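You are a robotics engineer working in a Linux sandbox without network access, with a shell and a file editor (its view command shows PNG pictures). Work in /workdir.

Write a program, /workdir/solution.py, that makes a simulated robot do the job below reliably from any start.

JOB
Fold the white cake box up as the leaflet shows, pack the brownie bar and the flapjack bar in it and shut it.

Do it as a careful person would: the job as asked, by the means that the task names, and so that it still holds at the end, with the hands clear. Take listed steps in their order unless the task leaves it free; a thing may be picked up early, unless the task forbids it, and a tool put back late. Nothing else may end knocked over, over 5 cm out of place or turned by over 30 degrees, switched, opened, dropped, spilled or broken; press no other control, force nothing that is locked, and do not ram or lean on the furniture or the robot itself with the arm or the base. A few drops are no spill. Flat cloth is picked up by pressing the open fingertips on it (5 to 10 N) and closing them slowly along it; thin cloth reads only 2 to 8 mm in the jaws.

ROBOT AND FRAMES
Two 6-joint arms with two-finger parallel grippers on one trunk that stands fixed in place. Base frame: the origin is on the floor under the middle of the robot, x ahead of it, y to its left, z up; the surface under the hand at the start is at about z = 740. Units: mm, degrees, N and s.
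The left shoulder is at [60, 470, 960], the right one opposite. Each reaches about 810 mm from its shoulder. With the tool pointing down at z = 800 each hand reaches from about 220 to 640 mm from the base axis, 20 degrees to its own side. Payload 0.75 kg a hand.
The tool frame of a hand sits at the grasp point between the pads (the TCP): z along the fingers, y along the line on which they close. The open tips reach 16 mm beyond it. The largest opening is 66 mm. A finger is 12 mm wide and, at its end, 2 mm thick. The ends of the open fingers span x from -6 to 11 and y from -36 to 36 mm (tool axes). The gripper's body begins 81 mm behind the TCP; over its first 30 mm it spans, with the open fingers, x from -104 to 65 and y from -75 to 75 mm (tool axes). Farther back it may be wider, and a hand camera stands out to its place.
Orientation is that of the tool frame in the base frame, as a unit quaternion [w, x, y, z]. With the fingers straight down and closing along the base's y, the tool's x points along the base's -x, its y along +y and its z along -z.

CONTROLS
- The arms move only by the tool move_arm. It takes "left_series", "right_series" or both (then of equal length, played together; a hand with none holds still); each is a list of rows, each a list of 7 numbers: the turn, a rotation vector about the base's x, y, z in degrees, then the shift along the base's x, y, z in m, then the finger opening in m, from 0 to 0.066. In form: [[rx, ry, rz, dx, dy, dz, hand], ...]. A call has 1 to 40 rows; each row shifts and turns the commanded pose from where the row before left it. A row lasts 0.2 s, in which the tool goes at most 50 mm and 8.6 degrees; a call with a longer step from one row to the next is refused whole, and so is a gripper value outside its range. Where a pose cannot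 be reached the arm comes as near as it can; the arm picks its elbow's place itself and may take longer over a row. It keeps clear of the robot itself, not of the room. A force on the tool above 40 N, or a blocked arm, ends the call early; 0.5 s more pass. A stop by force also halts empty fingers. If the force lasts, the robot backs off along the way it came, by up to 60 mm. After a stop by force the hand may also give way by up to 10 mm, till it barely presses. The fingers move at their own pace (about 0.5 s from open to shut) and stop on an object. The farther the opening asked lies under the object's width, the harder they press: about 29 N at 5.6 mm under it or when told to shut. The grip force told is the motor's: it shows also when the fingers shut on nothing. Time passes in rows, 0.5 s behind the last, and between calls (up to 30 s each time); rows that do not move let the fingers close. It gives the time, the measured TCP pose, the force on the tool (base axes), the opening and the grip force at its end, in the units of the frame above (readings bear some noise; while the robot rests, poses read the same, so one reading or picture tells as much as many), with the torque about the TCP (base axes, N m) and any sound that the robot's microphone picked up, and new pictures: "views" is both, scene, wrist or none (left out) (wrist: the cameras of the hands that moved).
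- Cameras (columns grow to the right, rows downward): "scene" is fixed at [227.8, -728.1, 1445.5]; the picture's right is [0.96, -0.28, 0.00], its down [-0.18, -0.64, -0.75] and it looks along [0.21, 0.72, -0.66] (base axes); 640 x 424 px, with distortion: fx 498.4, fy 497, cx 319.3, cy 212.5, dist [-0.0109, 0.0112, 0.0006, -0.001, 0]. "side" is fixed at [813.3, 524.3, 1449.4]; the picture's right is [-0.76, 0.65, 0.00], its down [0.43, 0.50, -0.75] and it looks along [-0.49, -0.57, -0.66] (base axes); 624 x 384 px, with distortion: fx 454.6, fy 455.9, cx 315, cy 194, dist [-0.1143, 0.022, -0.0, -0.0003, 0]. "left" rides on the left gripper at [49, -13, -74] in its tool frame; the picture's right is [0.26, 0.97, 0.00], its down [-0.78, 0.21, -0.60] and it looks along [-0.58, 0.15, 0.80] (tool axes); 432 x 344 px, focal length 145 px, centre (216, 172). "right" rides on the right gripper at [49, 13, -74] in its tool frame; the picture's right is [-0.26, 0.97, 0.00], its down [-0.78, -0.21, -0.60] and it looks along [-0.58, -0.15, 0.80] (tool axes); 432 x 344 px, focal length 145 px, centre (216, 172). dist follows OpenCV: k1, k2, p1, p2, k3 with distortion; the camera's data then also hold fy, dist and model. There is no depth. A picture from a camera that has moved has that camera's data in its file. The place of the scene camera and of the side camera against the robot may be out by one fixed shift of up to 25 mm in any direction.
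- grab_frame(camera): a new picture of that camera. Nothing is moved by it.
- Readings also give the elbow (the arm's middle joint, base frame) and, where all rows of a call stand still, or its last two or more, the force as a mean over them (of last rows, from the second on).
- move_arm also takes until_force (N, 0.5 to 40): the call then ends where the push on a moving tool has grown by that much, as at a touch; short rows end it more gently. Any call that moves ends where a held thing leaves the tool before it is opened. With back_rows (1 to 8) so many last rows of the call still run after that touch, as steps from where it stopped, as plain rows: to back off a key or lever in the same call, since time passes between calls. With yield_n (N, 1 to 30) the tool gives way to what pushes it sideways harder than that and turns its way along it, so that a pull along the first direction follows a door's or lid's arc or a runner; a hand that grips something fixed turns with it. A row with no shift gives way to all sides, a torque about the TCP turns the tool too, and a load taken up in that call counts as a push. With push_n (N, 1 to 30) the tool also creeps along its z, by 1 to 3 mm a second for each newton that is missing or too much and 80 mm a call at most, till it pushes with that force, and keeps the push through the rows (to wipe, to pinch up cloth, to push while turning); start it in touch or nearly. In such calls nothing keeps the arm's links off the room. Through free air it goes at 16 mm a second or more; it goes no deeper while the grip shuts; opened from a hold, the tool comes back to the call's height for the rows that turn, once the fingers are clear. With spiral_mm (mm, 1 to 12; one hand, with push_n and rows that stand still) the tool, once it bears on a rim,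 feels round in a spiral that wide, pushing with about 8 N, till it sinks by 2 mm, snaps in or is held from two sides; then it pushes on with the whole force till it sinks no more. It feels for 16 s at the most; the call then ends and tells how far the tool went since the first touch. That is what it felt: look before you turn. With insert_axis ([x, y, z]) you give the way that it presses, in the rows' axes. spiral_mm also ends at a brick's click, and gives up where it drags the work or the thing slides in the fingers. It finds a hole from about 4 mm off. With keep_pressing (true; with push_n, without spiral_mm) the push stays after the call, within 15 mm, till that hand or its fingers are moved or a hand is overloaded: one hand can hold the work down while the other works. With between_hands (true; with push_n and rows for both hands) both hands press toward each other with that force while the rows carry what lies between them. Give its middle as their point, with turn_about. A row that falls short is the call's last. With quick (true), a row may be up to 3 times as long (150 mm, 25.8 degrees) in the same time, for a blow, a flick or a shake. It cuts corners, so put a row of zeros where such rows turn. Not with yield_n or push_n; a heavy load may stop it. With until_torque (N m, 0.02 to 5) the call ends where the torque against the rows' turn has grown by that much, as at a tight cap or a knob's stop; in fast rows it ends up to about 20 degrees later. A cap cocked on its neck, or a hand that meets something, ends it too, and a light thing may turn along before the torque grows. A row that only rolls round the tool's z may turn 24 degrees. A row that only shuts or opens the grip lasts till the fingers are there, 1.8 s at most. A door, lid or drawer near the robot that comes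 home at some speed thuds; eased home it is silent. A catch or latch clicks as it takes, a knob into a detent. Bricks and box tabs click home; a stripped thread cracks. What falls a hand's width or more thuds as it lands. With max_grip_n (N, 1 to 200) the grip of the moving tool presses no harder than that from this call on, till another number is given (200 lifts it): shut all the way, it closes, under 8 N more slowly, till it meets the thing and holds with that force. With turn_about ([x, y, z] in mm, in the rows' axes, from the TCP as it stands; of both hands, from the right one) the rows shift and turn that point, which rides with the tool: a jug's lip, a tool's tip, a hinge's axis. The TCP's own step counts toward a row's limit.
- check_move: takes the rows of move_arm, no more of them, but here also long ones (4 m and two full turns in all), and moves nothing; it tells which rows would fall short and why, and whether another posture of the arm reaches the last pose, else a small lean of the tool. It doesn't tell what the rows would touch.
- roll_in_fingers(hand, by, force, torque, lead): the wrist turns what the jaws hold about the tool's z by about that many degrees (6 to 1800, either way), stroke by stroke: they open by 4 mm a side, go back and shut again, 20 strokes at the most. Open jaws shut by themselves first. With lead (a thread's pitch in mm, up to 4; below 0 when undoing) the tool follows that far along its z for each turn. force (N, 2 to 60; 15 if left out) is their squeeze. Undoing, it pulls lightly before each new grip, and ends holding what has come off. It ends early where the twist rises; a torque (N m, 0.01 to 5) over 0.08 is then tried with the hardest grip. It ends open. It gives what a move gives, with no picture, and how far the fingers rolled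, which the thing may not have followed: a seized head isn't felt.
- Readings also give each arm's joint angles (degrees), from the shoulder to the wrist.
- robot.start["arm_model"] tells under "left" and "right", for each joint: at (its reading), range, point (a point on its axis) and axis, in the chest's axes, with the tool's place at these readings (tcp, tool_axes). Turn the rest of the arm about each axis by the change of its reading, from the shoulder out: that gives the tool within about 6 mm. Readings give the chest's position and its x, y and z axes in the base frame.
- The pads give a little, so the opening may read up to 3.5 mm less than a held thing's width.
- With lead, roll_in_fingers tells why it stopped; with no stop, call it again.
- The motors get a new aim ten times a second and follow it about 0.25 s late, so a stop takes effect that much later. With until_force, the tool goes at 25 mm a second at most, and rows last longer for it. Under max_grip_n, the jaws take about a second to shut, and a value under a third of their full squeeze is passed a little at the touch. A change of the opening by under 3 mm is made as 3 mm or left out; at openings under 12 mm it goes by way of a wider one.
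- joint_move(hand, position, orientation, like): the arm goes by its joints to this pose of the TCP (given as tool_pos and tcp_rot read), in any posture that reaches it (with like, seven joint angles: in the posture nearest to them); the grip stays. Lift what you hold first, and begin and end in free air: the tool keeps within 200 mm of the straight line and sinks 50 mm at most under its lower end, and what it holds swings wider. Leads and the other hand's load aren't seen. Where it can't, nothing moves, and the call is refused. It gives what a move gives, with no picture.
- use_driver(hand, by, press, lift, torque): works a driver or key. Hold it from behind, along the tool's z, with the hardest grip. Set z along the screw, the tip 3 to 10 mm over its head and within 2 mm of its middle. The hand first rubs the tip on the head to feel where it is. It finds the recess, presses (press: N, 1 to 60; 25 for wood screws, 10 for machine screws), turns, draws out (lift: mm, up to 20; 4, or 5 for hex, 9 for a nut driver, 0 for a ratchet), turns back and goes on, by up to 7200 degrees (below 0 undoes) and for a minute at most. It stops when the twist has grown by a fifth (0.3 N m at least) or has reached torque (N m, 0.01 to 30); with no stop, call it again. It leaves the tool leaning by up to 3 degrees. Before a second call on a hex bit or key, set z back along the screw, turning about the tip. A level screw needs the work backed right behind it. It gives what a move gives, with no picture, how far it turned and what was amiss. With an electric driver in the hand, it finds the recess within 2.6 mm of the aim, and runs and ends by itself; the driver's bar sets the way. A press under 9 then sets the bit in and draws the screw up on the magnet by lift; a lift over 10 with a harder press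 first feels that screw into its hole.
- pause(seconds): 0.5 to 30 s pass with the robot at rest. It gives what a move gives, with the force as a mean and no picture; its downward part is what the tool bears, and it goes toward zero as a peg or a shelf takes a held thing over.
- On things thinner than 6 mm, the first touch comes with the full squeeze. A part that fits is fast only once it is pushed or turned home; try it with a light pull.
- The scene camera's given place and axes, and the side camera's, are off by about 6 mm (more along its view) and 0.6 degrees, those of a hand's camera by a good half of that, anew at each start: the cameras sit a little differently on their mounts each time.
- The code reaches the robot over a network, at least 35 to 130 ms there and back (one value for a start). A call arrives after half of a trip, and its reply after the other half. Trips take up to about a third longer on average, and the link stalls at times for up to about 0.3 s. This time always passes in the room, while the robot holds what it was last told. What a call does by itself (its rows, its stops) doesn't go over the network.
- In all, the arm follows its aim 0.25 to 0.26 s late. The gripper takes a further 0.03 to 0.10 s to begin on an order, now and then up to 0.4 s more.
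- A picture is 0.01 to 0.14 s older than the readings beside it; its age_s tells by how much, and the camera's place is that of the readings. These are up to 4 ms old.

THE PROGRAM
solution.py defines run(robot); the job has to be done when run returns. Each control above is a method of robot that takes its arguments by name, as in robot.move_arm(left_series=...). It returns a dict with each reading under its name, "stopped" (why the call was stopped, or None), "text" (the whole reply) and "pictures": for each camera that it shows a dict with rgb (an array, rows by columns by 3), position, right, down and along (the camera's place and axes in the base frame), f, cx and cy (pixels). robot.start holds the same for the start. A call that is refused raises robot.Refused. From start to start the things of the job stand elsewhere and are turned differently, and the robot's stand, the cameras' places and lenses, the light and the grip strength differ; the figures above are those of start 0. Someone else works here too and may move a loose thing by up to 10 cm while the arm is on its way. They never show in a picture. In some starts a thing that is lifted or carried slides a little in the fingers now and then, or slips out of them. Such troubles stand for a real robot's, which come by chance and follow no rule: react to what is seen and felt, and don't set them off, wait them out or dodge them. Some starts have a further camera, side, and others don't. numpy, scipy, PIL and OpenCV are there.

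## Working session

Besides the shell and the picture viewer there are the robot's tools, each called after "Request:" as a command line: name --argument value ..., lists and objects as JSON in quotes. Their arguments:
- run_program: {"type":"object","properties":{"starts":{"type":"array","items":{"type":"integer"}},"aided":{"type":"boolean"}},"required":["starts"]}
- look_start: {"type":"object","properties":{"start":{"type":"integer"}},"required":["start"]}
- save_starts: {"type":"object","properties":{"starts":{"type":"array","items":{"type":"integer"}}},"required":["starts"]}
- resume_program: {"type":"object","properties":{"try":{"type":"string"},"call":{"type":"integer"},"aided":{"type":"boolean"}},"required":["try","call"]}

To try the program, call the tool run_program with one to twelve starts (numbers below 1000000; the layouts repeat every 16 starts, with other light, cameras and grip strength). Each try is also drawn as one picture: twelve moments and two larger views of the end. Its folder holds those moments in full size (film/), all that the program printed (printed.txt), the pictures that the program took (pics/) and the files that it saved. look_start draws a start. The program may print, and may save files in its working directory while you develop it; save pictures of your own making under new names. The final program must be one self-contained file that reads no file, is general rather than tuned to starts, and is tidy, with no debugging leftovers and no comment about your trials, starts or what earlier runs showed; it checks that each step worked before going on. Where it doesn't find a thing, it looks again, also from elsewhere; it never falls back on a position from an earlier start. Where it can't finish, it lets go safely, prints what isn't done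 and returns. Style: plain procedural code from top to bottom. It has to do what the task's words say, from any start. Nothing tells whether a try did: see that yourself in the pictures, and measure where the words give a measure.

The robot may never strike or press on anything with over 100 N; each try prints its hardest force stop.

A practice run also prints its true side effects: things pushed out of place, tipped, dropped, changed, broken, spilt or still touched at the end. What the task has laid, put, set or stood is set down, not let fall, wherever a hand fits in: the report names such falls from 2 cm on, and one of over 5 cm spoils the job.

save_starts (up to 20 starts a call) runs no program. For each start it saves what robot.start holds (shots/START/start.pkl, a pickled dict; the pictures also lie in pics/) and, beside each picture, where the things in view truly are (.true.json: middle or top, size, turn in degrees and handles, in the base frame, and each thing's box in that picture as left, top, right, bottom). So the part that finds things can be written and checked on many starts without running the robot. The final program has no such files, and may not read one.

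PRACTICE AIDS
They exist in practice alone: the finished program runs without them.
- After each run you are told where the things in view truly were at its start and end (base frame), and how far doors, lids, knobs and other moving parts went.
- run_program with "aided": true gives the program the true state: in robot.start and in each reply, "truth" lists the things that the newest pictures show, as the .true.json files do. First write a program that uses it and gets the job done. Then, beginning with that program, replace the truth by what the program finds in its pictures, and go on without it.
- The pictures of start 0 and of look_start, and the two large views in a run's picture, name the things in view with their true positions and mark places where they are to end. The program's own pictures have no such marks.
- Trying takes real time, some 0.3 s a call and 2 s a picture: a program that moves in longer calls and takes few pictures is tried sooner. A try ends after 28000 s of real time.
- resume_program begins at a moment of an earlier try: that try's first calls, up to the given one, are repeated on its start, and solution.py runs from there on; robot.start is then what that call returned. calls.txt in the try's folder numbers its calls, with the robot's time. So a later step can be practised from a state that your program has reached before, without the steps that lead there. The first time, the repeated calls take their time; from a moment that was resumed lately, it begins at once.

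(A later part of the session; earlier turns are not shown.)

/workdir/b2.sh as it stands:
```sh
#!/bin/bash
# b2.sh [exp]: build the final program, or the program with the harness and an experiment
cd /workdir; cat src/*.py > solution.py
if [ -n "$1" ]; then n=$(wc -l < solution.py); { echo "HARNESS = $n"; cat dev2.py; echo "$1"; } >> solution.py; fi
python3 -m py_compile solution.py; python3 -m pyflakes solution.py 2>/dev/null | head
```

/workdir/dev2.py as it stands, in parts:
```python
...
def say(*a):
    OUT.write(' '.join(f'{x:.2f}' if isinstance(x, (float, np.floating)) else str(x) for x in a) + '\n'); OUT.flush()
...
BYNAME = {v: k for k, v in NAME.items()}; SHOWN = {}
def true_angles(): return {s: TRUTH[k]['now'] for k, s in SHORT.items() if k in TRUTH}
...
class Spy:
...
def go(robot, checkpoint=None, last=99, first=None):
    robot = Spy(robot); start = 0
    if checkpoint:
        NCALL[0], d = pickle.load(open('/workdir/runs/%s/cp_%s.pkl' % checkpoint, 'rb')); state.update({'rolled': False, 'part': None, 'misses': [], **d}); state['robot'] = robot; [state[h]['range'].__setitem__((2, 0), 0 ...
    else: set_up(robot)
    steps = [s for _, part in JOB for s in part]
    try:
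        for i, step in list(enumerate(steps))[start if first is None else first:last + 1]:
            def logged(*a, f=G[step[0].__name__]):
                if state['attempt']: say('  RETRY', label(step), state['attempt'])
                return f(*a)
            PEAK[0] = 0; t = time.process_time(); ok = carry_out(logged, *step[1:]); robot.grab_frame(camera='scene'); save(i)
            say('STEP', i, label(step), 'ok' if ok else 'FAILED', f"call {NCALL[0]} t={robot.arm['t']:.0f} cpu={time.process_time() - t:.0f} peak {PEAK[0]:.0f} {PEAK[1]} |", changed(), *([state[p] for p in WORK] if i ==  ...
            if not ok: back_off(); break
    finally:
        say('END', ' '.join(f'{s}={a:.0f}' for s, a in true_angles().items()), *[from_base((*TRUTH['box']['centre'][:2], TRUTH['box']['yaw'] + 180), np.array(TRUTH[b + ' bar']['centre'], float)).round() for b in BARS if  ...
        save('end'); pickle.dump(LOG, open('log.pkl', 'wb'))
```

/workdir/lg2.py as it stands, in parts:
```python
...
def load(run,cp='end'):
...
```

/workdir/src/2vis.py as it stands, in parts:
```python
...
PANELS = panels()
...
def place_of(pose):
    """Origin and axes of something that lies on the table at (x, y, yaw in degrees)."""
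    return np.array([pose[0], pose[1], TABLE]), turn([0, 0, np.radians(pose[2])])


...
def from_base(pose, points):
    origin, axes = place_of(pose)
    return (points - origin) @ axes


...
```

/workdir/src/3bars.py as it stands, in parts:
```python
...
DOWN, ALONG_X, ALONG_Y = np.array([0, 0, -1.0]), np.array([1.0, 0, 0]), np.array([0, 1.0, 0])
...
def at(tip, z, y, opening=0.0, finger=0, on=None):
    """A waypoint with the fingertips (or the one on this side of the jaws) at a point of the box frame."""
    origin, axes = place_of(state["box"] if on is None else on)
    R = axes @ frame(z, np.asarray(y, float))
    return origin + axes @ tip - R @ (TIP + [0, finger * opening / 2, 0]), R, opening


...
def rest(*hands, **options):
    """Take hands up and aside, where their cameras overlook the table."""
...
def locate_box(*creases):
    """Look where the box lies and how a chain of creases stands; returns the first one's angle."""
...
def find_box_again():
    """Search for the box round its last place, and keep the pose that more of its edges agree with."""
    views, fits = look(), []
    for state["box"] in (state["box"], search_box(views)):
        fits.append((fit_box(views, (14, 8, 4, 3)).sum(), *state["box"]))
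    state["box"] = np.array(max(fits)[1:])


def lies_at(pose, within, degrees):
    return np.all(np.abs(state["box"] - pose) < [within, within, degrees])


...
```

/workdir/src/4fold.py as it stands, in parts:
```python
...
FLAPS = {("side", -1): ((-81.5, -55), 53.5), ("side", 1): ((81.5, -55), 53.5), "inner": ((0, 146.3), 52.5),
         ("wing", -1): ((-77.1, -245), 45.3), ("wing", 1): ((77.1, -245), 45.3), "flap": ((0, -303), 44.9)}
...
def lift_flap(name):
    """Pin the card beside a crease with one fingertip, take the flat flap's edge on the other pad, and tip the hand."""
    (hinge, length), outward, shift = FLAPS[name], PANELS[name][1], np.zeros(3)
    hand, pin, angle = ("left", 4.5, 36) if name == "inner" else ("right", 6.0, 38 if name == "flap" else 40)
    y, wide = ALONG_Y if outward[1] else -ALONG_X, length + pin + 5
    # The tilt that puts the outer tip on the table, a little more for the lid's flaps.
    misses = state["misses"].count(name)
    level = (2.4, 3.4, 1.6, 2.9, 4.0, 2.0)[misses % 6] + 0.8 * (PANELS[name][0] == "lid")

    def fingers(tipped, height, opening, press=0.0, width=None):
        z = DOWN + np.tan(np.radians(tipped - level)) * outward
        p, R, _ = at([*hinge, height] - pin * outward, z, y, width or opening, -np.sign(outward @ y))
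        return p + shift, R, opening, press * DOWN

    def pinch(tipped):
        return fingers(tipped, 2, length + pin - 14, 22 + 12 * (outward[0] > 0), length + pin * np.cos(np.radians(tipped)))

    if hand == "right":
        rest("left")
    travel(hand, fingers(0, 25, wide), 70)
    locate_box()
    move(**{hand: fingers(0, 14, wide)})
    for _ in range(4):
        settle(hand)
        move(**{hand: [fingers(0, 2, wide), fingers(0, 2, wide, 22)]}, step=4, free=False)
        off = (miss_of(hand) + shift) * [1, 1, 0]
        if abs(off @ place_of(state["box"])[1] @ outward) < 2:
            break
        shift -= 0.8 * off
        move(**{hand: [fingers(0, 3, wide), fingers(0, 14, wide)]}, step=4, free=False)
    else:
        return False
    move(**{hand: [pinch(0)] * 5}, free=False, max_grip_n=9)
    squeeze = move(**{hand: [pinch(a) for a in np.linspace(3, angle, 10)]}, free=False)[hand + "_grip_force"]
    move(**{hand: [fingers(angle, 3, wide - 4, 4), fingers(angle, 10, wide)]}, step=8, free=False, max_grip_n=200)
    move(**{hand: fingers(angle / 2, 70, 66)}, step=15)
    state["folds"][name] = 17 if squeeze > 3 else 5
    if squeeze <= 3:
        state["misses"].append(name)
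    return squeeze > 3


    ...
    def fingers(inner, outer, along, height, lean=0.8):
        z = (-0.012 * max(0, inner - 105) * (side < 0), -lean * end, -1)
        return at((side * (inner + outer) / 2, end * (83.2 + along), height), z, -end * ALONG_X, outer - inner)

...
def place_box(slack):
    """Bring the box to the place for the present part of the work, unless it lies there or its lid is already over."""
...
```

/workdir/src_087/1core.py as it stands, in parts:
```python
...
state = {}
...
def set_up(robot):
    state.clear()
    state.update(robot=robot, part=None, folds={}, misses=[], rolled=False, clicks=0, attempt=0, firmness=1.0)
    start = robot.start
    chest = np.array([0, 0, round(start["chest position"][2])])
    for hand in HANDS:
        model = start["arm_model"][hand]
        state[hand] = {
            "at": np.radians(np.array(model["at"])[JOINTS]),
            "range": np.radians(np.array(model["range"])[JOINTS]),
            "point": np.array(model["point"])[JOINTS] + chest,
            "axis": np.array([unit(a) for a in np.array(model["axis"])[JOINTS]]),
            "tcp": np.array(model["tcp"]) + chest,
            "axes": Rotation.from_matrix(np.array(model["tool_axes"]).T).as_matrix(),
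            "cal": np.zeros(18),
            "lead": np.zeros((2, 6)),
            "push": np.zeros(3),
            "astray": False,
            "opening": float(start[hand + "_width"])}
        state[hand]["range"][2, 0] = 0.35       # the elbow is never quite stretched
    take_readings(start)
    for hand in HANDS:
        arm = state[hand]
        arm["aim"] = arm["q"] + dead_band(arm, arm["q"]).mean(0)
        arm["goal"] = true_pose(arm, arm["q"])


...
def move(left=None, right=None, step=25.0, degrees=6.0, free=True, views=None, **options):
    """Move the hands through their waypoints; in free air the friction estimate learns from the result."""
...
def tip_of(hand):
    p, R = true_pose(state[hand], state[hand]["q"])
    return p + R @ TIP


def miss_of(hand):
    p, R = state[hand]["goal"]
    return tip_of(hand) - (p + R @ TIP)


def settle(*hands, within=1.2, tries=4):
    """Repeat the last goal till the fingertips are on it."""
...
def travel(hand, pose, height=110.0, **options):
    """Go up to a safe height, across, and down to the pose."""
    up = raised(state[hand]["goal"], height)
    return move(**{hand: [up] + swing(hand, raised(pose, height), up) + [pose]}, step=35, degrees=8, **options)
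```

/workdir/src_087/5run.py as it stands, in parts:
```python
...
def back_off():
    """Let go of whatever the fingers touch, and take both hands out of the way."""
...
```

```bash
cd /workdir; python3 - <<'EOF'
import re
p='src/4fold.py'; s=open(p).read()
s=s.replace('''    # The tilt that puts the outer tip on the table, a little more for the lid's flaps.
    misses = state["misses"].count(name)
    level = (2.4, 3.4, 1.6, 2.9, 4.0, 2.0)[misses % 6] + 0.8 * (PANELS[name][0] == "lid")
''','''    # The tilt that puts the outer tip on the table, a little more for the lid's flaps.
    level = state["levels"].get(name, 2.9 if PANELS[name][0] == "lid" else 2.6)
''')
s=s.replace('''        return fingers(tipped, 2, length + pin - 14, 22 + 12 * (outward[0] > 0), length + pin * np.cos(np.radians(tipped)))

''','''        return fingers(tipped, 2, length + pin - 14, 20 + 12 * (outward[0] > 0), length + pin * np.cos(np.radians(tipped)))

    def outer_tip():
        return from_base(state["box"], tip_of(hand)) @ outward + state[hand]["width"] / 2

''')
s=s.replace('''[fingers(0, 2, wide), fingers(0, 2, wide, 22)]''','''[fingers(0, 2, wide), fingers(0, 2, wide, 20)]''')
s=s.replace('''    move(**{hand: [pinch(0)] * 5}, free=False, max_grip_n=9)
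    squeeze = move(**{hand: [pinch(a) for a in np.linspace(3, angle, 10)]}, free=False)[hand + "_grip_force"]
''','''    landed = outer_tip()
    move(**{hand: [pinch(0)] * 5}, free=False, max_grip_n=9)
    stuck = landed - outer_tip() < 2.5
    tipping = [*np.linspace(0.3, 3, 9), 4, 5.5, *np.linspace(7, angle, 10)]
    squeeze = move(**{hand: [pinch(a) for a in tipping]}, free=False)[hand + "_grip_force"]
''')
s=s.replace('''    if squeeze <= 3:
        state["misses"].append(name)
''','''    if squeeze <= 3:    # the outer tip either stuck on the table or rode over the edge
        state["levels"][name] = np.clip(level + (-0.5 if stuck else 0.7), 1.0, 5.0)
''')
open(p,'w').write(s)
p='src/1core.py'; s=open(p).read()
s=s.replace("misses=[]","levels={}")
open(p,'w').write(s)
p='dev2.py'; s=open(p).read()
s=s.replace("'misses': []","'levels': {}")
open(p,'w').write(s)
EOF
diff src src_087; grep STEP runs/088_start96/out.txt | sed -n 18,24p | cut -c1-140; grep STEP runs/088_start101/out.txt | sed -n 18,24p | cut -c1-140
./b2.sh "def run(robot): trace('lift_flap', pic=False); go(robot, ('088_start96', 18), last=21)"
```

```text
diff src/1core.py src_087/1core.py
126c126
<     state.update(robot=robot, part=None, folds={}, levels={}, rolled=False, clicks=0, attempt=0, firmness=1.0)
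---
>     state.update(robot=robot, part=None, folds={}, misses=[], rolled=False, clicks=0, attempt=0, firmness=1.0)
diff src/4fold.py src_087/4fold.py
31c31,32
<     level = state["levels"].get(name, 2.9 if PANELS[name][0] == "lid" else 2.6)
---
>     misses = state["misses"].count(name)
>     level = (2.4, 3.4, 1.6, 2.9, 4.0, 2.0)[misses % 6] + 0.8 * (PANELS[name][0] == "lid")
39,42c40
<         return fingers(tipped, 2, length + pin - 14, 20 + 12 * (outward[0] > 0), length + pin * np.cos(np.radians(tipped)))
< 
<     def outer_tip():
<         return from_base(state["box"], tip_of(hand)) @ outward + state[hand]["width"] / 2
---
>         return fingers(tipped, 2, length + pin - 14, 22 + 12 * (outward[0] > 0), length + pin * np.cos(np.radians(tipped)))
51c49
<         move(**{hand: [fingers(0, 2, wide), fingers(0, 2, wide, 20)]}, step=4, free=False)
---
>         move(**{hand: [fingers(0, 2, wide), fingers(0, 2, wide, 22)]}, step=4, free=False)
59d56
<     landed = outer_tip()
61,63c58
<     stuck = landed - outer_tip() < 2.5
<     tipping = [*np.linspace(0.3, 3, 9), 4, 5.5, *np.linspace(7, angle, 10)]
<     squeeze = move(**{hand: [pinch(a) for a in tipping]}, free=False)[hand + "_grip_force"]
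---
>     squeeze = move(**{hand: [pinch(a) for a in np.linspace(3, angle, 10)]}, free=False)[hand + "_grip_force"]
67,68c62,63
<     if squeeze <= 3:    # the outer tip either stuck on the table or rode over the edge
<         state["levels"][name] = np.clip(level + (-0.5 if stuck else 0.7), 1.0, 5.0)
---
>     if squeeze <= 3:
>         state["misses"].append(name)
STEP 17 roll_front ok call 341 t=683 cpu=1 peak 38 l roll_front:1185>seat_tabs:1225>stroke:1198 | 
STEP 18 move_on LID ok call 363 t=714 cpu=1 peak 21 l move_on:1289>place_box:1279>shift_box:1253>take_front:1245>settle:287 | 
STEP 19 lift_flap RW ok call 435 t=817 cpu=2 peak 34 r lift_flap:1042 | RW=18
STEP 20 lift_flap LW ok call 447 t=834 cpu=0 peak 33 r lift_flap:1042 | LW=18
STEP 21 lift_flap LF ok call 459 t=852 cpu=0 peak 32 r lift_flap:1034 | LF=16
STEP 22 raise_back ok call 499 t=922 cpu=2 peak 31 l raise_back:1325>hold:1007>bear:255 | 
STEP 23 fold_flap RW ok call 513 t=953 cpu=1 peak 19 l fold_flap:1092>fold_over:1074>dwell:268 | 
STEP 17 roll_front ok call 312 t=631 cpu=1 peak 26 r roll_front:1181 | 
STEP 18 move_on LID ok call 332 t=661 cpu=1 peak 14 l move_on:1289>place_box:1279>shift_box:1255 | 
STEP 19 lift_flap RW ok call 398 t=755 cpu=3 peak 38 r lift_flap:1042 | RW=18
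STEP 20 lift_flap LW ok call 433 t=801 cpu=2 peak 29 r lift_flap:1034 | LW=17
STEP 21 lift_flap LF ok call 445 t=817 cpu=0 peak 33 r lift_flap:1043 | LF=15
STEP 22 raise_back ok call 483 t=883 cpu=2 peak 25 l raise_back:1325>hold:1007>bear:255 | 
STEP 23 fold_flap RW ok call 497 t=913 cpu=1 peak 24 l fold_flap:1092>fold_over:1069 | 
```

Request:
resume_program --try "088_start96" --call 363 --aided true

```text
start 96: the program ran to its end; ended at 810 s after 62 calls; force stops 1, the hardest at 40 N; side effects: none; picture: runs/093_start96/film.png
truly, at the start (base frame, mm): white cake box middle [415.0, -59.0, 741.0], turned -161.0 degrees; brownie bar middle [340.0, 301.0, 749.0], turned -92.0 degrees; white cake box inside top [415.0, -60.0, 743.0], turned -161.0 degrees; flapjack bar middle [527.0, 154.0, 749.0], turned -102.0 degrees; white cake box right side middle [312.0, -94.0, 741.0], turned to -0.0 degrees (shut 90.0, open 0.0); white cake box right back ear middle [349.0, -200.0, 741.0], turned to 0.0 degrees (shut 90.0, open 0.0); white cake box back wall middle [452.0, -166.0, 741.0], turned to -0.0 degrees (shut 90.0, open 0.0); white cake box right front ear middle [276.0, 13.0, 741.0], turned to -0.0 degrees (shut 90.0, open 0.0); white cake box front wall middle [378.0, 49.0, 741.0], turned to -0.0 degrees (shut 90.0, open 0.0); white cake box wall top middle [368.0, 77.0, 741.0], turned to -0.0 degrees (shut 90.0, open 0.0); white cake box left side middle [517.0, -23.0, 741.0], turned to -0.0 degrees (shut 90.0, open 0.0); white cake box right lid wing middle [396.0, -303.0, 741.0], turned to 0.0 degrees (shut 90.0, open 0.0); white cake box lid middle [487.0, -268.0, 741.0], turned to 0.0 degrees (shut 90.0, open 0.0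); white cake box left back ear middle [553.0, -130.0, 741.0], turned to 0.0 degrees (shut 90.0, open 0.0); white cake box inner wall middle [358.0, 105.0, 741.0], turned to -0.0 degrees (shut 90.0, open 0.0); white cake box left front ear middle [480.0, 83.0, 741.0], turned to -0.0 degrees (shut 90.0, open 0.0)
truly, at the end (base frame, mm): white cake box middle [395.0, 98.0, 742.0], turned -180.0 degrees; brownie bar middle [340.0, 301.0, 749.0], turned -92.0 degrees; white cake box inside top [395.0, 96.0, 743.0], turned -180.0 degrees; flapjack bar middle [464.0, 315.0, 749.0], turned -89.0 degrees; white cake box lid flap middle [396.0, -226.0, 748.0], turned to 16.9 degrees (shut 90.0, open 0.0); white cake box lid middle [396.0, -123.0, 741.0], turned to 0.0 degrees (shut 90.0, open 0.0); white cake box left lid wing middle [492.0, -126.0, 748.0], turned to 19.2 degrees (shut 90.0, open 0.0); white cake box right lid wing middle [299.0, -127.0, 748.0], turned to 18.1 degrees (shut 90.0, open 0.0); white cake box wall top middle [395.0, 182.0, 794.0], turned to 90.8 degrees (shut 90.0, open 0.0); white cake box back wall middle [395.0, -15.0, 742.0], turned to -0.0 degrees (shut 90.0, open 0.0); white cake box front wall middle [395.0, 185.0, 768.0], turned to 89.5 degrees (shut 90.0, open 0.0); white cake box inner wall middle [395.0, 178.0, 768.0], turned to 88.4 degrees (shut 90.0, open 0.0); white cake box right back ear middle [344.0, 13.0, 767.0], turned to 86.2 degrees (shut 90.0, open 0.0); white cake box left back ear middle [447.0, 16.0, 767.0], turned to 91.2 degrees (shut 90.0, open 0.0); white cake box right side middle [314.0, 98.0, 768.0], turned to 91.3 degrees (shut 90.0, open 0.0); white cake box left side middle [476.0, 98.0, 768.0], turned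 to 91.4 degrees (shut 90.0, open 0.0)
truly, parts that move: white cake box right side turns from 90 (shut) to 0 (open) degrees: -0 at the start, -0 to 91.3 on the way, 91.3 at the end; white cake box right back ear turns from 90 (shut) to 0 (open) degrees: 0 at the start, 0 to 86.2 on the way, 86.2 at the end; white cake box back wall turns from 90 (shut) to 0 (open) degrees: -0 at the start, -0.2 to -0 on the way, -0 at the end; white cake box right front ear turns from 90 (shut) to 0 (open) degrees: -0 at the start, -0 to -0 on the way, -0 at the end; white cake box front wall turns from 90 (shut) to 0 (open) degrees: -0 at the start, -0 to 89.5 on the way, 89.5 at the end; white cake box wall top turns from 90 (shut) to 0 (open) degrees: -0 at the start, -0 to 90.8 on the way, 90.8 at the end; white cake box left side turns from 90 (shut) to 0 (open) degrees: -0 at the start, -0 to 91.4 on the way, 91.4 at the end; white cake box right lid wing turns from 90 (shut) to 0 (open) degrees: 0 at the start, 0 to 43 on the way, 18.1 at the end
```

```bash
cd /workdir; cut -c1-190 runs/093_start96/out.txt
```

```text
  #368 located [391.2  99.3   0.7] dbox [ 3.8 -0.3  0.3] bare 0.000 | RS=91 LS=91 RBE=86 LBE=91 FW=90 WT=91 IW=88
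  #369 lift_flap:1033 R tip=[-101.9 -246.2   12. ] miss=[-2.7 -1.2 -0.6] F=[-3. -5.  5.] w=57 g=0.1
  #374 lift_flap:1036 R tip=[ -99.9 -245.7    1.2] miss=[-0.7 -0.7  0.6] F=[ 2.  5. 24.] w=57 g=0.0
  #375 lift_flap:1045 R tip=[ -97.9 -245.9    1.1] miss=[-1.1 -0.9  0.4] F=[-2. -2. 22.] w=50 g=9.2
  #376 lift_flap:1048 R tip=[ -93.3 -246.    16.9] miss=[-2.3 -1.  -0.2] F=[-9. -7. 23.] w=45 g=6.3
  #377 lift_flap:1049 R tip=[ -93.2 -244.7   27.1] miss=[0.4 0.3 0.2] F=[11. 10. -8.] w=56 g=0.0
  #378 lift_flap:1050 R tip=[-101. -245.   80.] miss=[1.7 0.  0.3] F=[10. 12. -5.] w=66 g=0.1
STEP 19 lift_flap RW ok call 379 t=740 cpu=0 peak 25 r lift_flap:1048 | RW=18
  #384 located [392.4 100.1   0.9] dbox [ 3.6 -1.1  0.1] bare 0.001 | 
  #385 lift_flap:1033 R tip=[  98.4 -246.    11.6] miss=[-0.8 -1.  -1. ] F=[-16. -11.   4.] w=56 g=0.0
  #388 lift_flap:1036 R tip=[  97.3 -245.1    0.6] miss=[-2.  -0.1  0.1] F=[17. 12. 27.] w=55 g=0.0
  #389 lift_flap:1045 R tip=[  95.2 -245.7    0.8] miss=[-1.5 -0.7  0.1] F=[15. 10. 17.] w=52 g=9.2
  STOP 390 lift_flap:1048 stopped in row 3 (right hand): the force on the tool passed its limit at 40 N (the readings are [ 2. -0.  2.] [-5. -4.  2.]
  PRINT Cut short: stopped in row 3 (right hand): the force on the tool passed its limit at 40 N (the readings are from after the
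  SEARCH [392.4 100.1   0.9] -> [392.4  96.1   0.9]
  RETRY lift_flap LW 1
  #404 located [391.3  99.6   0.5] dbox [ 3.7 -0.6  0.5] bare 0.000 | 
  #405 lift_flap:1033 R tip=[  98.3 -246.4   12. ] miss=[-0.9 -1.4 -0.6] F=[-5. -4.  4.] w=57 g=0.0
  #408 lift_flap:1036 R tip=[  99.3 -245.6    0.6] miss=[ 0.1 -0.6  0. ] F=[16. 12. 24.] w=57 g=0.1
  #409 lift_flap:1045 R tip=[  95.5 -246.2    1.1] miss=[-1.2 -1.2  0.4] F=[18. 13. 13.] w=51 g=8.8
  #410 lift_flap:1048 R tip=[  87.5 -247.1   17.3] miss=[-3.5 -2.1  0.3] F=[10. 11. 13.] w=47 g=5.6
  #411 lift_flap:1049 R tip=[  94.  -245.8   26. ] miss=[ 0.5 -0.8 -1. ] F=[ 0. -0. -8.] w=57 g=0.0
  #412 lift_flap:1050 R tip=[ 102.4 -246.9   78. ] miss=[-0.2 -1.9 -1.7] F=[-14. -11.   1.] w=66 g=0.0
STEP 20 lift_flap LW ok call 413 t=789 cpu=2 peak 34 r lift_flap:1036 | LW=19
  #418 located [390.7  98.2   0.1] dbox [ 4.3 -0.2 -0.1] bare 0.000 | 
  #419 lift_flap:1033 R tip=[   0.5 -325.7   12.1] miss=[ 0.5 -0.7 -0.5] F=[2. 3. 6.] w=56 g=0.0
  #420 lift_flap:1036 R tip=[  -0.5 -325.6    0.8] miss=[-0.5 -0.7  0.2] F=[10.  7. 28.] w=55 g=0.1
  #421 lift_flap:1045 R tip=[  -0.6 -323.2    0.9] miss=[-0.6 -0.8  0.2] F=[-7. -8. 22.] w=50 g=8.8
  #422 lift_flap:1048 R tip=[  -0.5 -318.2   16.3] miss=[-0.5 -0.9  0. ] F=[ -6. -10.  21.] w=46 g=6.2
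  #423 lift_flap:1049 R tip=[  -0.6 -320.6   27.7] miss=[-0.6 -0.7  1.6] F=[11. 13. -9.] w=56 g=0.0
  #424 lift_flap:1050 R tip=[  -1.3 -327.9   80.9] miss=[-1.3  0.8  1.7] F=[12. 11. -4.] w=66 g=0.1
STEP 21 lift_flap LF ok call 425 t=810 cpu=0 peak 31 r lift_flap:1036 | LF=17
END RS=91 LS=91 RBE=86 LBE=91 FW=90 WT=91 IW=88 BW=-0 LID=0 RW=18 LW=19 LF=17 [-55. 203.   9.] [ 69. 217.   9.]
```

```bash
cd /workdir; cat > exp_lift2.py <<'EOF'
def trial(name, level, variant):
    (hinge, length), outward, shift = FLAPS[name], PANELS[name][1], np.zeros(3)
    hand, pin = ("left", 4.5) if name == "inner" else ("right", 6.0)
    y, wide = ALONG_Y if outward[1] else -ALONG_X, length + pin + 5
    def fingers(tipped, height, opening, press=0.0, width=None):
        z = DOWN + np.tan(np.radians(tipped - level)) * outward
        p, R, _ = at([*hinge, height] - pin * outward, z, y, width or opening, -np.sign(outward @ y))
        return p + shift, R, opening, press * DOWN
    def pinch(tipped, press):
        return fingers(tipped, 2, length + pin - 14, press, length + pin * np.cos(np.radians(tipped)))
    def tips():
        c = from_base(state['box'], tip_of(hand)) @ outward - np.array([*hinge, 0]) @ outward
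        return f"{c - state[hand]['width'] / 2:.0f}/{c + state[hand]['width'] / 2 - length:.0f}/g{state['robot'].arm[hand + '_grip_force']:.0f}/F{np.linalg.norm(state['robot'].arm[hand + '_wrist_force']):.0f}"
    move(**{hand: fingers(0, 25, wide)}, max_grip_n=200)
    locate_box()
    move(**{hand: fingers(0, 14, wide)})
    for _ in range(4):
        settle(hand)
        move(**{hand: [fingers(0, 2, wide), fingers(0, 2, wide, 20)]}, step=4, free=False)
        off = (miss_of(hand) + shift) * [1, 1, 0]
        if abs(off @ place_of(state["box"])[1] @ outward) < 2:
            break
        shift -= 0.8 * off
        move(**{hand: [fingers(0, 3, wide), fingers(0, 14, wide)]}, step=4, free=False)
    log = tips()
    move(**{hand: [pinch(0, variant[0])] * 5}, free=False, max_grip_n=9)
    log += ' ' + tips()
    g = move(**{hand: [pinch(a, variant[1]) for a in (*np.linspace(0.3, 3, 9), 4, 5.5, 7, 7)]}, free=False)[hand + "_grip_force"]
    log += ' ' + tips(); g = g * (state[hand]['width'] > length - 1)
    move(**{hand: [fingers(7, 3, wide, 4), fingers(7, 10, wide)]}, step=8, free=False, max_grip_n=200)
    return g > 2.5, log
def experiment(robot, cp, names, variants, levels):
    robot = Spy(robot); KEEP[0] = False
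    NCALL[0], d = pickle.load(open('/workdir/runs/%s/cp_%s.pkl' % cp, 'rb')); state.update({'levels': {}, **d}); state['robot'] = robot; state['attempt'] = 0
    for name in names:
        hand = 'left' if name == 'inner' else 'right'
        def ready():
            place_box(12)
            (hinge, length), outward = FLAPS[name], PANELS[name][1]
            travel(hand, at([*hinge, 40] + 22 * outward, DOWN, ALONG_Y if outward[1] else -ALONG_X, 60), 70)
        if hand == 'right': rest('left')
        ready()
        for level in levels:
            for v in variants:
                state['firmness'] = 1.0
                try:
                    if not lies_at(state[state['part']], 25, 8): ready()
                    ok, log = trial(name, level, v); say('TRIAL', BYNAME[name], v, level, 'OK' if ok else '--', log, f"{true_angles().get(BYNAME[name], -99):.0f}")
                except Failed as e:
                    say('TRIAL', BYNAME[name], v, level, 'STOP'); back_off(); find_box_again(); ready()
EOF
./b2.sh "$(cat exp_lift2.py)
def run(robot): experiment(robot, ('088_start96', 18), [('wing', 1)], [(32, 32), (32, 26), (32, 20), (26, 26), (26, 20), (20, 20)], [2.9, 2.4, 3.4, 2.9])"
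```

```text
(no output)
```

Request:
resume_program --try "088_start96" --call 363 --aided true

```text
start 96: the program ran to its end; ended at 1071 s after 259 calls; force stops 0; side effects: none; picture: runs/094_start96/film.png
truly, at the start (base frame, mm): white cake box middle [415.0, -59.0, 741.0], turned -161.0 degrees; brownie bar middle [340.0, 301.0, 749.0], turned -92.0 degrees; white cake box inside top [415.0, -60.0, 743.0], turned -161.0 degrees; flapjack bar middle [527.0, 154.0, 749.0], turned -102.0 degrees; white cake box right side middle [312.0, -94.0, 741.0], turned to -0.0 degrees (shut 90.0, open 0.0); white cake box right back ear middle [349.0, -200.0, 741.0], turned to 0.0 degrees (shut 90.0, open 0.0); white cake box back wall middle [452.0, -166.0, 741.0], turned to -0.0 degrees (shut 90.0, open 0.0); white cake box right front ear middle [276.0, 13.0, 741.0], turned to -0.0 degrees (shut 90.0, open 0.0); white cake box front wall middle [378.0, 49.0, 741.0], turned to -0.0 degrees (shut 90.0, open 0.0); white cake box wall top middle [368.0, 77.0, 741.0], turned to -0.0 degrees (shut 90.0, open 0.0); white cake box left side middle [517.0, -23.0, 741.0], turned to -0.0 degrees (shut 90.0, open 0.0); white cake box right lid wing middle [396.0, -303.0, 741.0], turned to 0.0 degrees (shut 90.0, open 0.0); white cake box lid middle [487.0, -268.0, 741.0], turned to 0.0 degrees (shut 90.0, open 0.0); white cake box left back ear middle [553.0, -130.0, 741.0], turned to 0.0 degrees (shut 90.0, open 0.0); white cake box inner wall middle [358.0, 105.0, 741.0], turned to -0.0 degrees (shut 90.0, open 0.0); white cake box left front ear middle [480.0, 83.0, 741.0], turned to -0.0 degrees (shut 90.0, open 0.0)
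truly, at the end (base frame, mm): white cake box middle [383.0, 91.0, 742.0], turned 179.0 degrees; brownie bar middle [340.0, 301.0, 749.0], turned -92.0 degrees; white cake box inside top [383.0, 89.0, 743.0], turned 179.0 degrees; flapjack bar middle [464.0, 315.0, 749.0], turned -89.0 degrees; white cake box left lid wing middle [476.0, -135.0, 742.0], turned to 0.2 degrees (shut 90.0, open 0.0); white cake box lid middle [378.0, -130.0, 741.0], turned to 0.0 degrees (shut 90.0, open 0.0); white cake box lid flap middle [376.0, -233.0, 742.0], turned to 0.1 degrees (shut 90.0, open 0.0); white cake box back wall middle [380.0, -22.0, 741.0], turned to -0.0 degrees (shut 90.0, open 0.0); white cake box left back ear middle [432.0, 8.0, 767.0], turned to 91.2 degrees (shut 90.0, open 0.0); white cake box right lid wing middle [281.0, -132.0, 742.0], turned to 0.0 degrees (shut 90.0, open 0.0); white cake box right back ear middle [329.0, 7.0, 767.0], turned to 86.2 degrees (shut 90.0, open 0.0); white cake box wall top middle [384.0, 175.0, 795.0], turned to 89.0 degrees (shut 90.0, open 0.0); white cake box front wall middle [384.0, 178.0, 768.0], turned to 89.5 degrees (shut 90.0, open 0.0); white cake box left side middle [463.0, 90.0, 768.0], turned to 91.3 degrees (shut 90.0, open 0.0); white cake box inner wall middle [384.0, 171.0, 768.0], turned to 90.2 degrees (shut 90.0, open 0.0); white cake box right side middle [302.0, 93.0, 768.0], turned to 91.2 degrees (shut 90.0, open 0.0)
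truly, parts that move: white cake box right side turns from 90 (shut) to 0 (open) degrees: -0 at the start, -0 to 91.3 on the way, 91.2 at the end; white cake box right back ear turns from 90 (shut) to 0 (open) degrees: 0 at the start, 0 to 86.2 on the way, 86.2 at the end; white cake box back wall turns from 90 (shut) to 0 (open) degrees: -0 at the start, -0.2 to -0 on the way, -0 at the end; white cake box right front ear turns from 90 (shut) to 0 (open) degrees: -0 at the start, -0 to -0 on the way, -0 at the end; white cake box front wall turns from 90 (shut) to 0 (open) degrees: -0 at the start, -0 to 89.6 on the way, 89.5 at the end; white cake box wall top turns from 90 (shut) to 0 (open) degrees: -0 at the start, -0 to 90.8 on the way, 89 at the end; white cake box left side turns from 90 (shut) to 0 (open) degrees: -0 at the start, -0 to 91.4 on the way, 91.3 at the end; white cake box right lid wing turns from 90 (shut) to 0 (open) degrees: 0 at the start, 0 to 0 on the way, 0 at the end
```

```bash
cd /workdir; grep TRIAL runs/094_*/out.txt | cut -c1-120
```

```text
TRIAL LW (32, 32) 2.90 OK -6/5/g0/F31 -7/-1/g9/F29 -8/-2/g9/F28 0
TRIAL LW (32, 26) 2.90 OK -5/6/g0/F33 -8/-4/g8/F28 -8/-4/g7/F22 0
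TRIAL LW (32, 20) 2.90 OK -6/5/g0/F31 -7/-2/g9/F19 -7/-2/g8/F21 0
TRIAL LW (26, 26) 2.90 OK -6/5/g0/F27 -7/-2/g9/F26 -8/-3/g8/F24 0
TRIAL LW (26, 20) 2.90 OK -4/6/g0/F28 -6/-2/g9/F15 -6/-3/g8/F21 0
TRIAL LW (20, 20) 2.90 OK -7/5/g0/F26 -7/-1/g9/F23 -8/-2/g8/F21 0
TRIAL LW (32, 32) 2.40 OK -6/4/g0/F28 -9/-3/g6/F17 -9/-4/g10/F27 0
TRIAL LW (32, 26) 2.40 OK -5/6/g0/F34 -7/-4/g6/F26 -8/-4/g10/F14 0
TRIAL LW (32, 20) 2.40 OK -7/3/g0/F26 -8/-2/g7/F23 -9/-3/g7/F21 0
TRIAL LW (26, 26) 2.40 OK -5/6/g0/F30 -7/-3/g8/F24 -8/-4/g7/F23 0
TRIAL LW (26, 20) 2.40 OK -7/3/g0/F23 -9/-3/g9/F23 -9/-4/g7/F19 0
TRIAL LW (20, 20) 2.40 OK -7/3/g0/F31 -8/-1/g10/F21 -8/-2/g8/F21 0
TRIAL LW (32, 32) 3.40 OK -6/5/g0/F27 -5/-2/g9/F20 -7/-4/g8/F27 0
TRIAL LW (32, 26) 3.40 OK -4/7/g0/F29 -6/-3/g8/F22 -7/-4/g8/F22 0
TRIAL LW (32, 20) 3.40 OK -7/4/g0/F24 -6/-2/g6/F25 -7/-3/g6/F19 0
TRIAL LW (26, 26) 3.40 OK -4/7/g0/F26 -6/-2/g9/F22 -6/-2/g8/F21 0
TRIAL LW (26, 20) 3.40 OK -6/5/g0/F25 -5/-2/g7/F10 -5/-3/g6/F16 0
TRIAL LW (20, 20) 3.40 OK -6/5/g0/F25 -5/5/g6/F22 -7/-3/g8/F18 0
TRIAL LW (32, 32) 2.90 OK -6/4/g0/F25 -8/-2/g9/F20 -9/-3/g8/F25 0
TRIAL LW (32, 26) 2.90 OK -6/5/g0/F28 -9/-4/g7/F28 -10/-5/g6/F23 0
TRIAL LW (32, 20) 2.90 OK -5/6/g0/F29 -6/-2/g9/F27 -7/-2/g8/F21 0
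TRIAL LW (26, 26) 2.90 OK -6/5/g0/F32 -7/-2/g9/F19 -9/-5/g8/F24 0
TRIAL LW (26, 20) 2.90 OK -6/4/g0/F31 -7/-2/g8/F24 -9/-4/g8/F20 0
TRIAL LW (20, 20) 2.90 OK -7/4/g0/F22 -7/-0/g6/F16 -9/-3/g6/F21 0
```

```bash
cd /workdir; sed -i 's/20 + 12 \* (outward\[0\] > 0)/20 + 6 * (outward[0] > 0)/' src/4fold.py; grep -n -A45 'def seat_tabs' src_076/4fold.py | head -70; grep -n -B3 -A22 'def rim' src_076/4fold.py | head -60; for s in 96 97 98 99 100 101 102 103; do grep END runs/088_start$s/out.txt; done
```

```text
212:def seat_tabs():
213-    """Pinch the inner wall against the front wall, then push it down till its tabs click into the floor."""
214-    def astride(y, height, tilt, opening=0):
215-        return at((0, y, height), (0, np.tan(np.radians(tilt)), -1), ALONG_Y, opening)
216-
217-    def rim(x, height, press=0.0):
218-        return *at((x, 82, height), DOWN, ALONG_X), press * DOWN
219-
220-    for _ in range(6):
221-        grip("left", 45)
222-        move(left=astride(81, 14, 10, 45), free=False)
223-        grip("left", 0)
224-        move(left=astride(82, 15, -2), degrees=2, free=False)
225-        if state["left"]["width"] < 11:
226-            break
227-    if not 5 < state["left"]["width"] < 11:
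228-        raise Failed("the inner wall doesn't lie against the front wall")
229-    grip("left", 0, 12)
230-    move(left=[(*astride(83, 12, 0), 20 * DOWN), (*astride(83, 5, 0), 24 * DOWN)], step=2, free=False)
231-    bear("left", np.zeros(3))
232-    grip("left", 30)
233-    move(left=[astride(82, 75, 0, 30), rim(0, 75)], step=15)
234-    for x in (0, -45, 45):
235-        move(left=rim(x, 66))
236-        move(left=[rim(x, 57), rim(x, 55, 20)], step=4, free=False)
237-        move(left=[rim(x, 57), rim(x, 68)], step=4, free=False)
238-        if state["clicks"] >= 2:
239-            break
240-
241-
242-def on_front(height, opening=0.0, tipped=0.0):
243-    """Waypoint of the left fingers astride the front wall, with the box tipped over its front edge."""
244-    R = turn([-np.radians(tipped), 0, 0])
245-    return at([0, 88.2, 0] + R @ [0, -4.8, height], R @ DOWN, ALONG_Y, opening)
246-
247-
248-def take_front(height, force):
249-    """Grip the rolled front wall with the left hand."""
250-    travel("left", on_front(75, 40), 90)
251-    locate_box()
252-    move(left=on_front(75, 40))
253-    settle("left", within=2)
254-    move(left=on_front(height, 40), step=10)
255-    if not 5 < grip("left", 0, force) < 13:
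256-        raise Failed("the front wall isn't between the fingers")
257-
214-    def astride(y, height, tilt, opening=0):
215-        return at((0, y, height), (0, np.tan(np.radians(tilt)), -1), ALONG_Y, opening)
216-
217:    def rim(x, height, press=0.0):
218-        return *at((x, 82, height), DOWN, ALONG_X), press * DOWN
219-
220-    for _ in range(6):
221-        grip("left", 45)
222-        move(left=astride(81, 14, 10, 45), free=False)
223-        grip("left", 0)
224-        move(left=astride(82, 15, -2), degrees=2, free=False)
225-        if state["left"]["width"] < 11:
226-            break
227-    if not 5 < state["left"]["width"] < 11:
228-        raise Failed("the inner wall doesn't lie against the front wall")
229-    grip("left", 0, 12)
230-    move(left=[(*astride(83, 12, 0), 20 * DOWN), (*astride(83, 5, 0), 24 * DOWN)], step=2, free=False)
231-    bear("left", np.zeros(3))
232-    grip("left", 30)
233-    move(left=[astride(82, 75, 0, 30), rim(0, 75)], step=15)
234-    for x in (0, -45, 45):
235-        move(left=rim(x, 66))
236-        move(left=[rim(x, 57), rim(x, 55, 20)], step=4, free=False)
237-        move(left=[rim(x, 57), rim(x, 68)], step=4, free=False)
238-        if state["clicks"] >= 2:
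239-            break
--
352-
353-def lead_lid():
354-    """With the left fingers on the rim, push the back wall up and the lid over till its flap nears the front wall."""
355:    def rim(y, height, press=0.0):
356-        return *at((0, y, height), (0.1, -1, -1), -ALONG_X), press * DOWN
357-
358-    travel("left", rim(84, 70), 110)
359-    locate_box()
360-    move(left=rim(84, 70))
361-    settle("left", within=2)
362-    move(left=[rim(84, 58), rim(84, 56, 12)], step=4, free=False)
363-    travel("right", behind_lid(20, 0, 120), 120)
364-    move(right=behind_lid(20, 0))
365-    settle("right", within=2)
366-    move(right=[behind_lid(a, min(20, 0.3 * a)) for a in (35, 45, 55, 65, 75, 85, 91)], step=20, free=False)
367-    for arc in ((30, 36), (42, 48), (55, 62)):
368-        move(right=[behind_lid(91, a) for a in arc], step=8, free=False)
369-    move(left=[rim(84, 58), rim(90, 62), rim(150, 90), rim(150, 150)], step=12, free=False)
370-
371-
372-def tuck_flap():
373-    """With the right fingers behind the box, pinch the flap in over the lid's corner and press the lid home."""
374-    def corner(lid, flap, gap=0.0):
375-        return jaws(on_panel("flap", (0, -334, -gap), back=89, lid=lid, flap=flap)[1:],
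376-                    on_panel("lid", (0, -278, -gap), back=89, lid=lid)[1:])
377-
END RS=91 LS=91 RFE=90 LFE=90 RBE=90 LBE=91 FW=90 WT=90 IW=90 BW=88 LID=92 RW=93 LW=100 LF=86 [ 1. 23. 12.] [  0. -40.  12.]
END RS=90 LS=90 RFE=90 LFE=90 RBE=91 LBE=95 FW=90 WT=89 IW=90 BW=88 LID=92 RW=94 LW=100 LF=88 [ 4. 21. 12.] [ -1. -42.  12.]
END RS=90 LS=89 RFE=90 LFE=90 RBE=91 LBE=95 FW=90 WT=88 IW=92 BW=42 LID=91 RW=96 LW=98 LF=89 [ 0. 24. 12.] [ -3. -40.  12.]
END RS=90 LS=89 RFE=90 LFE=90 RBE=91 LBE=93 FW=90 WT=85 IW=95 BW=41 LID=92 RW=92 LW=98 LF=87 [ 2. 23. 12.] [  0. -43.  12.]
END RS=90 LS=91 RFE=90 LFE=90 RBE=90 LBE=89 FW=90 WT=88 IW=91 BW=88 LID=91 RW=92 LW=100 LF=88 [ 0. 22. 12.] [  2. -40.  12.]
END RS=90 LS=91 RFE=90 LFE=90 RBE=90 LBE=90 FW=90 WT=82 IW=98 BW=88 LID=92 RW=92 LW=101 LF=87 [ 1. 19. 12.] [ -2. -42.  12.]
END RS=90 LS=91 RFE=90 LFE=90 RBE=90 LBE=90 FW=90 WT=92 IW=88 BW=37 LID=92 RW=94 LW=99 LF=87 [ 2. 25. 12.] [ -1. -39.  12.]
END RS=90 LS=91 RFE=90 LFE=90 RBE=91 LBE=90 FW=90 WT=93 IW=87 BW=42 LID=92 RW=94 LW=98 LF=86 [ 2. 17. 12.] [ -1. -45.  12.]
```

```bash
cd /workdir; grep -B12 -A3 'STEP 17' runs/088_start99/out.txt | cut -c1-200; echo; grep -B12 -A3 'STEP 17' runs/088_start101/out.txt | cut -c1-200; grep -n 'WT=' runs/088_start99/out.txt runs/088_start101/out.txt| cut -c1-200
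```

```text
  #264 located [384.2 -17.2   0.4] dbox [ 5.8 -0.8 -0.4] bare 0.000 | 
STEP 14 lift_flap IW ok call 275 t=585 cpu=0 peak 30 l lift_flap:1043 | IW=9
  #279 located [383.7 -17.7   0.4] dbox [ 6.3 -0.3 -0.4] bare 0.006 | 
STEP 15 lift_flap IW ok call 286 t=600 cpu=0 peak 32 l lift_flap:1043 | LS=87 IW=16
  #289 located [384.1 -17.4   0.2] dbox [ 5.9 -0.6 -0.2] bare 0.000 FW -1/-0 | 
  #298 located [383.3 -17.5   0.4] dbox [ 6.7 -1.5 -0.4] bare 0.008 FW 48/45 | FW=45 IW=18
STEP 16 raise_front ok call 299 t=620 cpu=1 peak 24 r raise_front:1152 | 
  #312 grip seat_tabs:1206 11.20 22.30
  #314 grip seat_tabs:1214 8.80 11.90
  #319 grip seat_tabs:1219 8.20 15.10
  HEARD 327 click, click roll_front:1185>seat_tabs:1225>stroke:1198
  #336 located [386.6 -19.2   1.2] dbox [ 6.4 -0.8 -0.2] bare 0.001 FW 85/90 WT 85/87 IW 90/92 | FW=90 WT=87 IW=92
STEP 17 roll_front ok call 337 t=689 cpu=1 peak 32 r roll_front:1185>seat_tabs:1224 | 
  #338 bar brownie 0.27 [440. 373. 136.] true [445.0, 372.0, 749.0] 134.00 0
  #339 bar brownie 0.69 [440. 373. 134.] true [445.0, 372.0, 749.0] 134.00 0
  #339 bar flapjack 0.52 [536. 389. 124.] true [544.0, 388.0, 749.0] 124.00 0

STEP 13 fold_ear -1 1 ok call 247 t=538 cpu=1 peak 25 r fold_ear:1125>dwell:268 | RS=91 RFE=86 LFE=91
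  #251 located [397.7 -23.6   2.1] dbox [-10.7  -1.4  -0.1] bare 0.000 | 
STEP 14 lift_flap IW ok call 262 t=559 cpu=0 peak 30 l lift_flap:1034 | WT=3 IW=3
  #266 located [397.3 -24.6   2.1] dbox [-10.3   0.6  -0.1] bare 0.003 | 
STEP 15 lift_flap IW ok call 273 t=572 cpu=0 peak 30 l lift_flap:1034 | IW=8
  #276 located [397.4 -22.9   2. ] dbox [-10.4  -1.1  -0. ] bare 0.000 FW -2/-0 | 
  #285 located [397.2 -23.8   2. ] dbox [-10.2  -0.2  -0. ] bare 0.002 FW 46/46 | FW=46 WT=6 IW=11
STEP 16 raise_front ok call 286 t=592 cpu=1 peak 25 r raise_front:1150 | 
  #299 grip seat_tabs:1206 12.50 20.70
  #301 grip seat_tabs:1214 9.00 14.20
  HEARD 302 click, click roll_front:1185>seat_tabs:1215>stroke:1198
  #311 located [398.6 -26.2   1.5] dbox [-10.6  -0.8  -0.5] bare 0.000 FW 85/90 WT 86/81 IW 90/98 | RFE=90 LFE=90 FW=90 WT=81 IW=98
STEP 17 roll_front ok call 312 t=631 cpu=1 peak 26 r roll_front:1181 | 
  #313 bar brownie 0.59 [418. 345.  90.] true [408.0, 342.0, 749.0] 89.00 0
  #313 bar flapjack 0.51 [536. 314.  90.] true [526.0, 312.0, 749.0] 90.00 0
  #314 bar flapjack 0.68 [536. 315.  90.] true [526.0, 312.0, 749.0] 90.00 0
runs/088_start99/out.txt:92:  #336 located [386.6 -19.2   1.2] dbox [ 6.4 -0.8 -0.2] bare 0.001 FW 85/90 WT 85/87 IW 90/92 | FW=90 WT=87 IW=92
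runs/088_start99/out.txt:113:STEP 22 raise_back ok call 437 t=850 cpu=2 peak 27 l raise_back:1325>hold:1007>bear:255 | WT=86
runs/088_start99/out.txt:136:  #544 located [388.6  99.1   0.1] dbox [ 7.4 -2.1 -0.1] bare 0.103 BW 31/0 LID 22/9 | WT=84 IW=95 LID=9
runs/088_start99/out.txt:161:END RS=90 LS=89 RFE=90 LFE=90 RBE=91 LBE=93 FW=90 WT=85 IW=95 BW=41 LID=92 RW=92 LW=98 LF=87 [ 2. 23. 12.] [  0. -43.  12.]
runs/088_start101/out.txt:72:STEP 14 lift_flap IW ok call 262 t=559 cpu=0 peak 30 l lift_flap:1034 | WT=3 IW=3
runs/088_start101/out.txt:76:  #285 located [397.2 -23.8   2. ] dbox [-10.2  -0.2  -0. ] bare 0.002 FW 46/46 | FW=46 WT=6 IW=11
runs/088_start101/out.txt:81:  #311 located [398.6 -26.2   1.5] dbox [-10.6  -0.8  -0.5] bare 0.000 FW 85/90 WT 86/81 IW 90/98 | RFE=90 LFE=90 FW=90 WT=81 IW=98
runs/088_start101/out.txt:152:END RS=90 LS=91 RFE=90 LFE=90 RBE=90 LBE=90 FW=90 WT=82 IW=98 BW=88 LID=92 RW=92 LW=101 LF=87 [ 1. 19. 12.] [ -2. -42.  12.]
```

```bash
cd /workdir; sed -n '/STEP 24/,$p' runs/088_start99/out.txt | cut -c1-220; echo; sed -n '/STEP 25/,/STEP 26/p' runs/088_start98/out.txt | cut -c1-220
```

```text
STEP 24 fold_flap LW ok call 465 t=907 cpu=1 peak 25 r fold_flap:1092>fold_over:1069 | 
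  #468 located [387.9 102.8  -0. ] dbox [ 7.1 -2.8  0. ] bare 0.000 LF 9/16 | 
  #478 located [389.  101.   -0.6] dbox [ 6.  -1.   0.6] bare 0.004 LF 61/67 | LF=67
STEP 25 fold_flap LF ok call 479 t=936 cpu=1 peak 23 l fold_flap:1089>fold_over:1072>dwell:268 | 
  #485 located [390.4 101.4  -0.4] dbox [ 5.6 -1.4  0.4] bare 0.006 BW 1/0 LID -1/1 | 
  PRINT Cut short: the box isn't where it was
  #495 grip back_off:1457 0.00 17.90
  SEARCH [390.8  99.7  -0.6] -> [390.8  99.7  -0.6]
  RETRY stand_lid 1
  #504 located [389.7 101.6  -0.3] dbox [ 6.3 -1.6  0.3] bare 0.006 BW 1/0 LID -1/1 | 
  PRINT Cut short: the box isn't where it was
  #514 grip back_off:1457 0.00 16.20
  SEARCH [390.8  99.7  -0.6] -> [390.8  99.7  -0.6]
  RETRY stand_lid 2
  #523 located [389.7 101.1  -0.4] dbox [ 6.3 -1.1  0.4] bare 0.004 BW 1/0 LID -0/1 | 
  #528 located [390.9  99.8  -0.6] dbox [5.1 0.2 0.6] bare 0.138 | 
  #531 grip take_front:1247 8.50 22.20
  #544 located [388.6  99.1   0.1] dbox [ 7.4 -2.1 -0.1] bare 0.103 BW 31/0 LID 22/9 | WT=84 IW=95 LID=9
STEP 26 stand_lid ok call 545 t=1051 cpu=8 peak 22 r stand_lid:1346 | 
  PRINT Cut short: the box isn't where it was
  SEARCH [389.1  98.9  -0.1] -> [389.1  98.9  -0.1]
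  RETRY pack brownie 22 1
  #562 located [388.7  99.1   0. ] dbox [ 7.3 -2.1 -0. ] bare 0.080 | 
  #562 bar brownie 0.18 [439. 375. 134.] true [445.0, 372.0, 749.0] 134.00 0
  #563 bar brownie 0.70 [439. 374. 134.] true [445.0, 372.0, 749.0] 134.00 0
  plan ('left', array([439., 374., 134.]), array([388.7, 121.1,  90. ]), (0, 0))
  #566 bar brownie 0.71 [439. 373. 134.] true [445.0, 372.0, 749.0] 134.00 0
  #569 grip carry_bar:881 41.50 2.00
  #578 bar brownie 0.65 [391.7 122.1  90. ] true [398.0, 120.0, 752.0] 90.00 0
STEP 27 pack brownie 22 ok call 579 t=1100 cpu=2 peak 18 l pack:1367>carry_bar:884>set_down:849>settle:287 | BW=41
  #583 located [388.6  99.1   0.1] dbox [ 7.4 -2.1 -0.1] bare 0.087 | 
  #583 bar flapjack 0.40 [538. 390. 124.] true [544.0, 388.0, 749.0] 124.00 0
  #584 bar flapjack 0.72 [538. 390. 124.] true [544.0, 388.0, 749.0] 124.00 0
  plan ('left', array([538., 390., 124.]), array([388.6,  59.1,  90.1]), (0, 0))
  #587 bar flapjack 0.72 [538. 390. 124.] true [544.0, 388.0, 749.0] 124.00 0
  #590 grip carry_bar:881 44.50 3.60
  #595 bar flapjack 0.64 [388.6  56.1  91. ] true [396.0, 54.0, 752.0] 90.00 0
STEP 28 pack flapjack -40 ok call 596 t=1134 cpu=1 peak 19 l pack:1367>carry_bar:884>set_down:848 | 
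  #600 located [388.   98.6  -0.3] dbox [ 8.  -1.6  0.3] bare 0.053 BW 48/41 LID 0/9 | 
  #604 located [389.3  98.5  -0.6] dbox [ 6.7 -1.5  0.6] bare 0.059 | 
  #636 located [388.4 101.7  -0.9] dbox [ 7.6 -1.7  0.9] bare 0.010 BW 90/41 LID 88/92 | LID=92 LF=87
STEP 29 shut ok call 637 t=1215 cpu=3 peak 21 r shut:1422>lead_lid:1387 | 
END RS=90 LS=89 RFE=90 LFE=90 RBE=91 LBE=93 FW=90 WT=85 IW=95 BW=41 LID=92 RW=92 LW=98 LF=87 [ 2. 23. 12.] [  0. -43.  12.]

STEP 25 fold_flap LF ok call 485 t=903 cpu=1 peak 22 l fold_flap:1089>fold_over:1071 | 
  #491 located [391.1  97.    0.5] dbox [-6.1  4.   0.5] bare 0.003 BW 2/-0 LID -1/2 | 
  PRINT Cut short: the box isn't where it was
  #501 grip back_off:1457 0.00 26.00
  SEARCH [393.3  94.5  -0.2] -> [393.3  98.5  -0.2]
  RETRY stand_lid 1
  #510 located [391.1  96.5   0.5] dbox [-6.1  4.5  0.5] bare 0.000 BW 2/-0 LID -1/2 | 
  #515 located [393.2  94.4  -0.1] dbox [-8.2  6.6  1.1] bare 0.035 | 
  #518 grip take_front:1247 8.50 22.80
  #531 located [390.7  93.    0. ] dbox [-5.7  3.  -0. ] bare 0.025 BW 40/-0 LID 13/9 | LID=9
STEP 26 stand_lid ok call 532 t=987 cpu=5 peak 20 l stand_lid:1337>rest:735>let_go:728 | 
```

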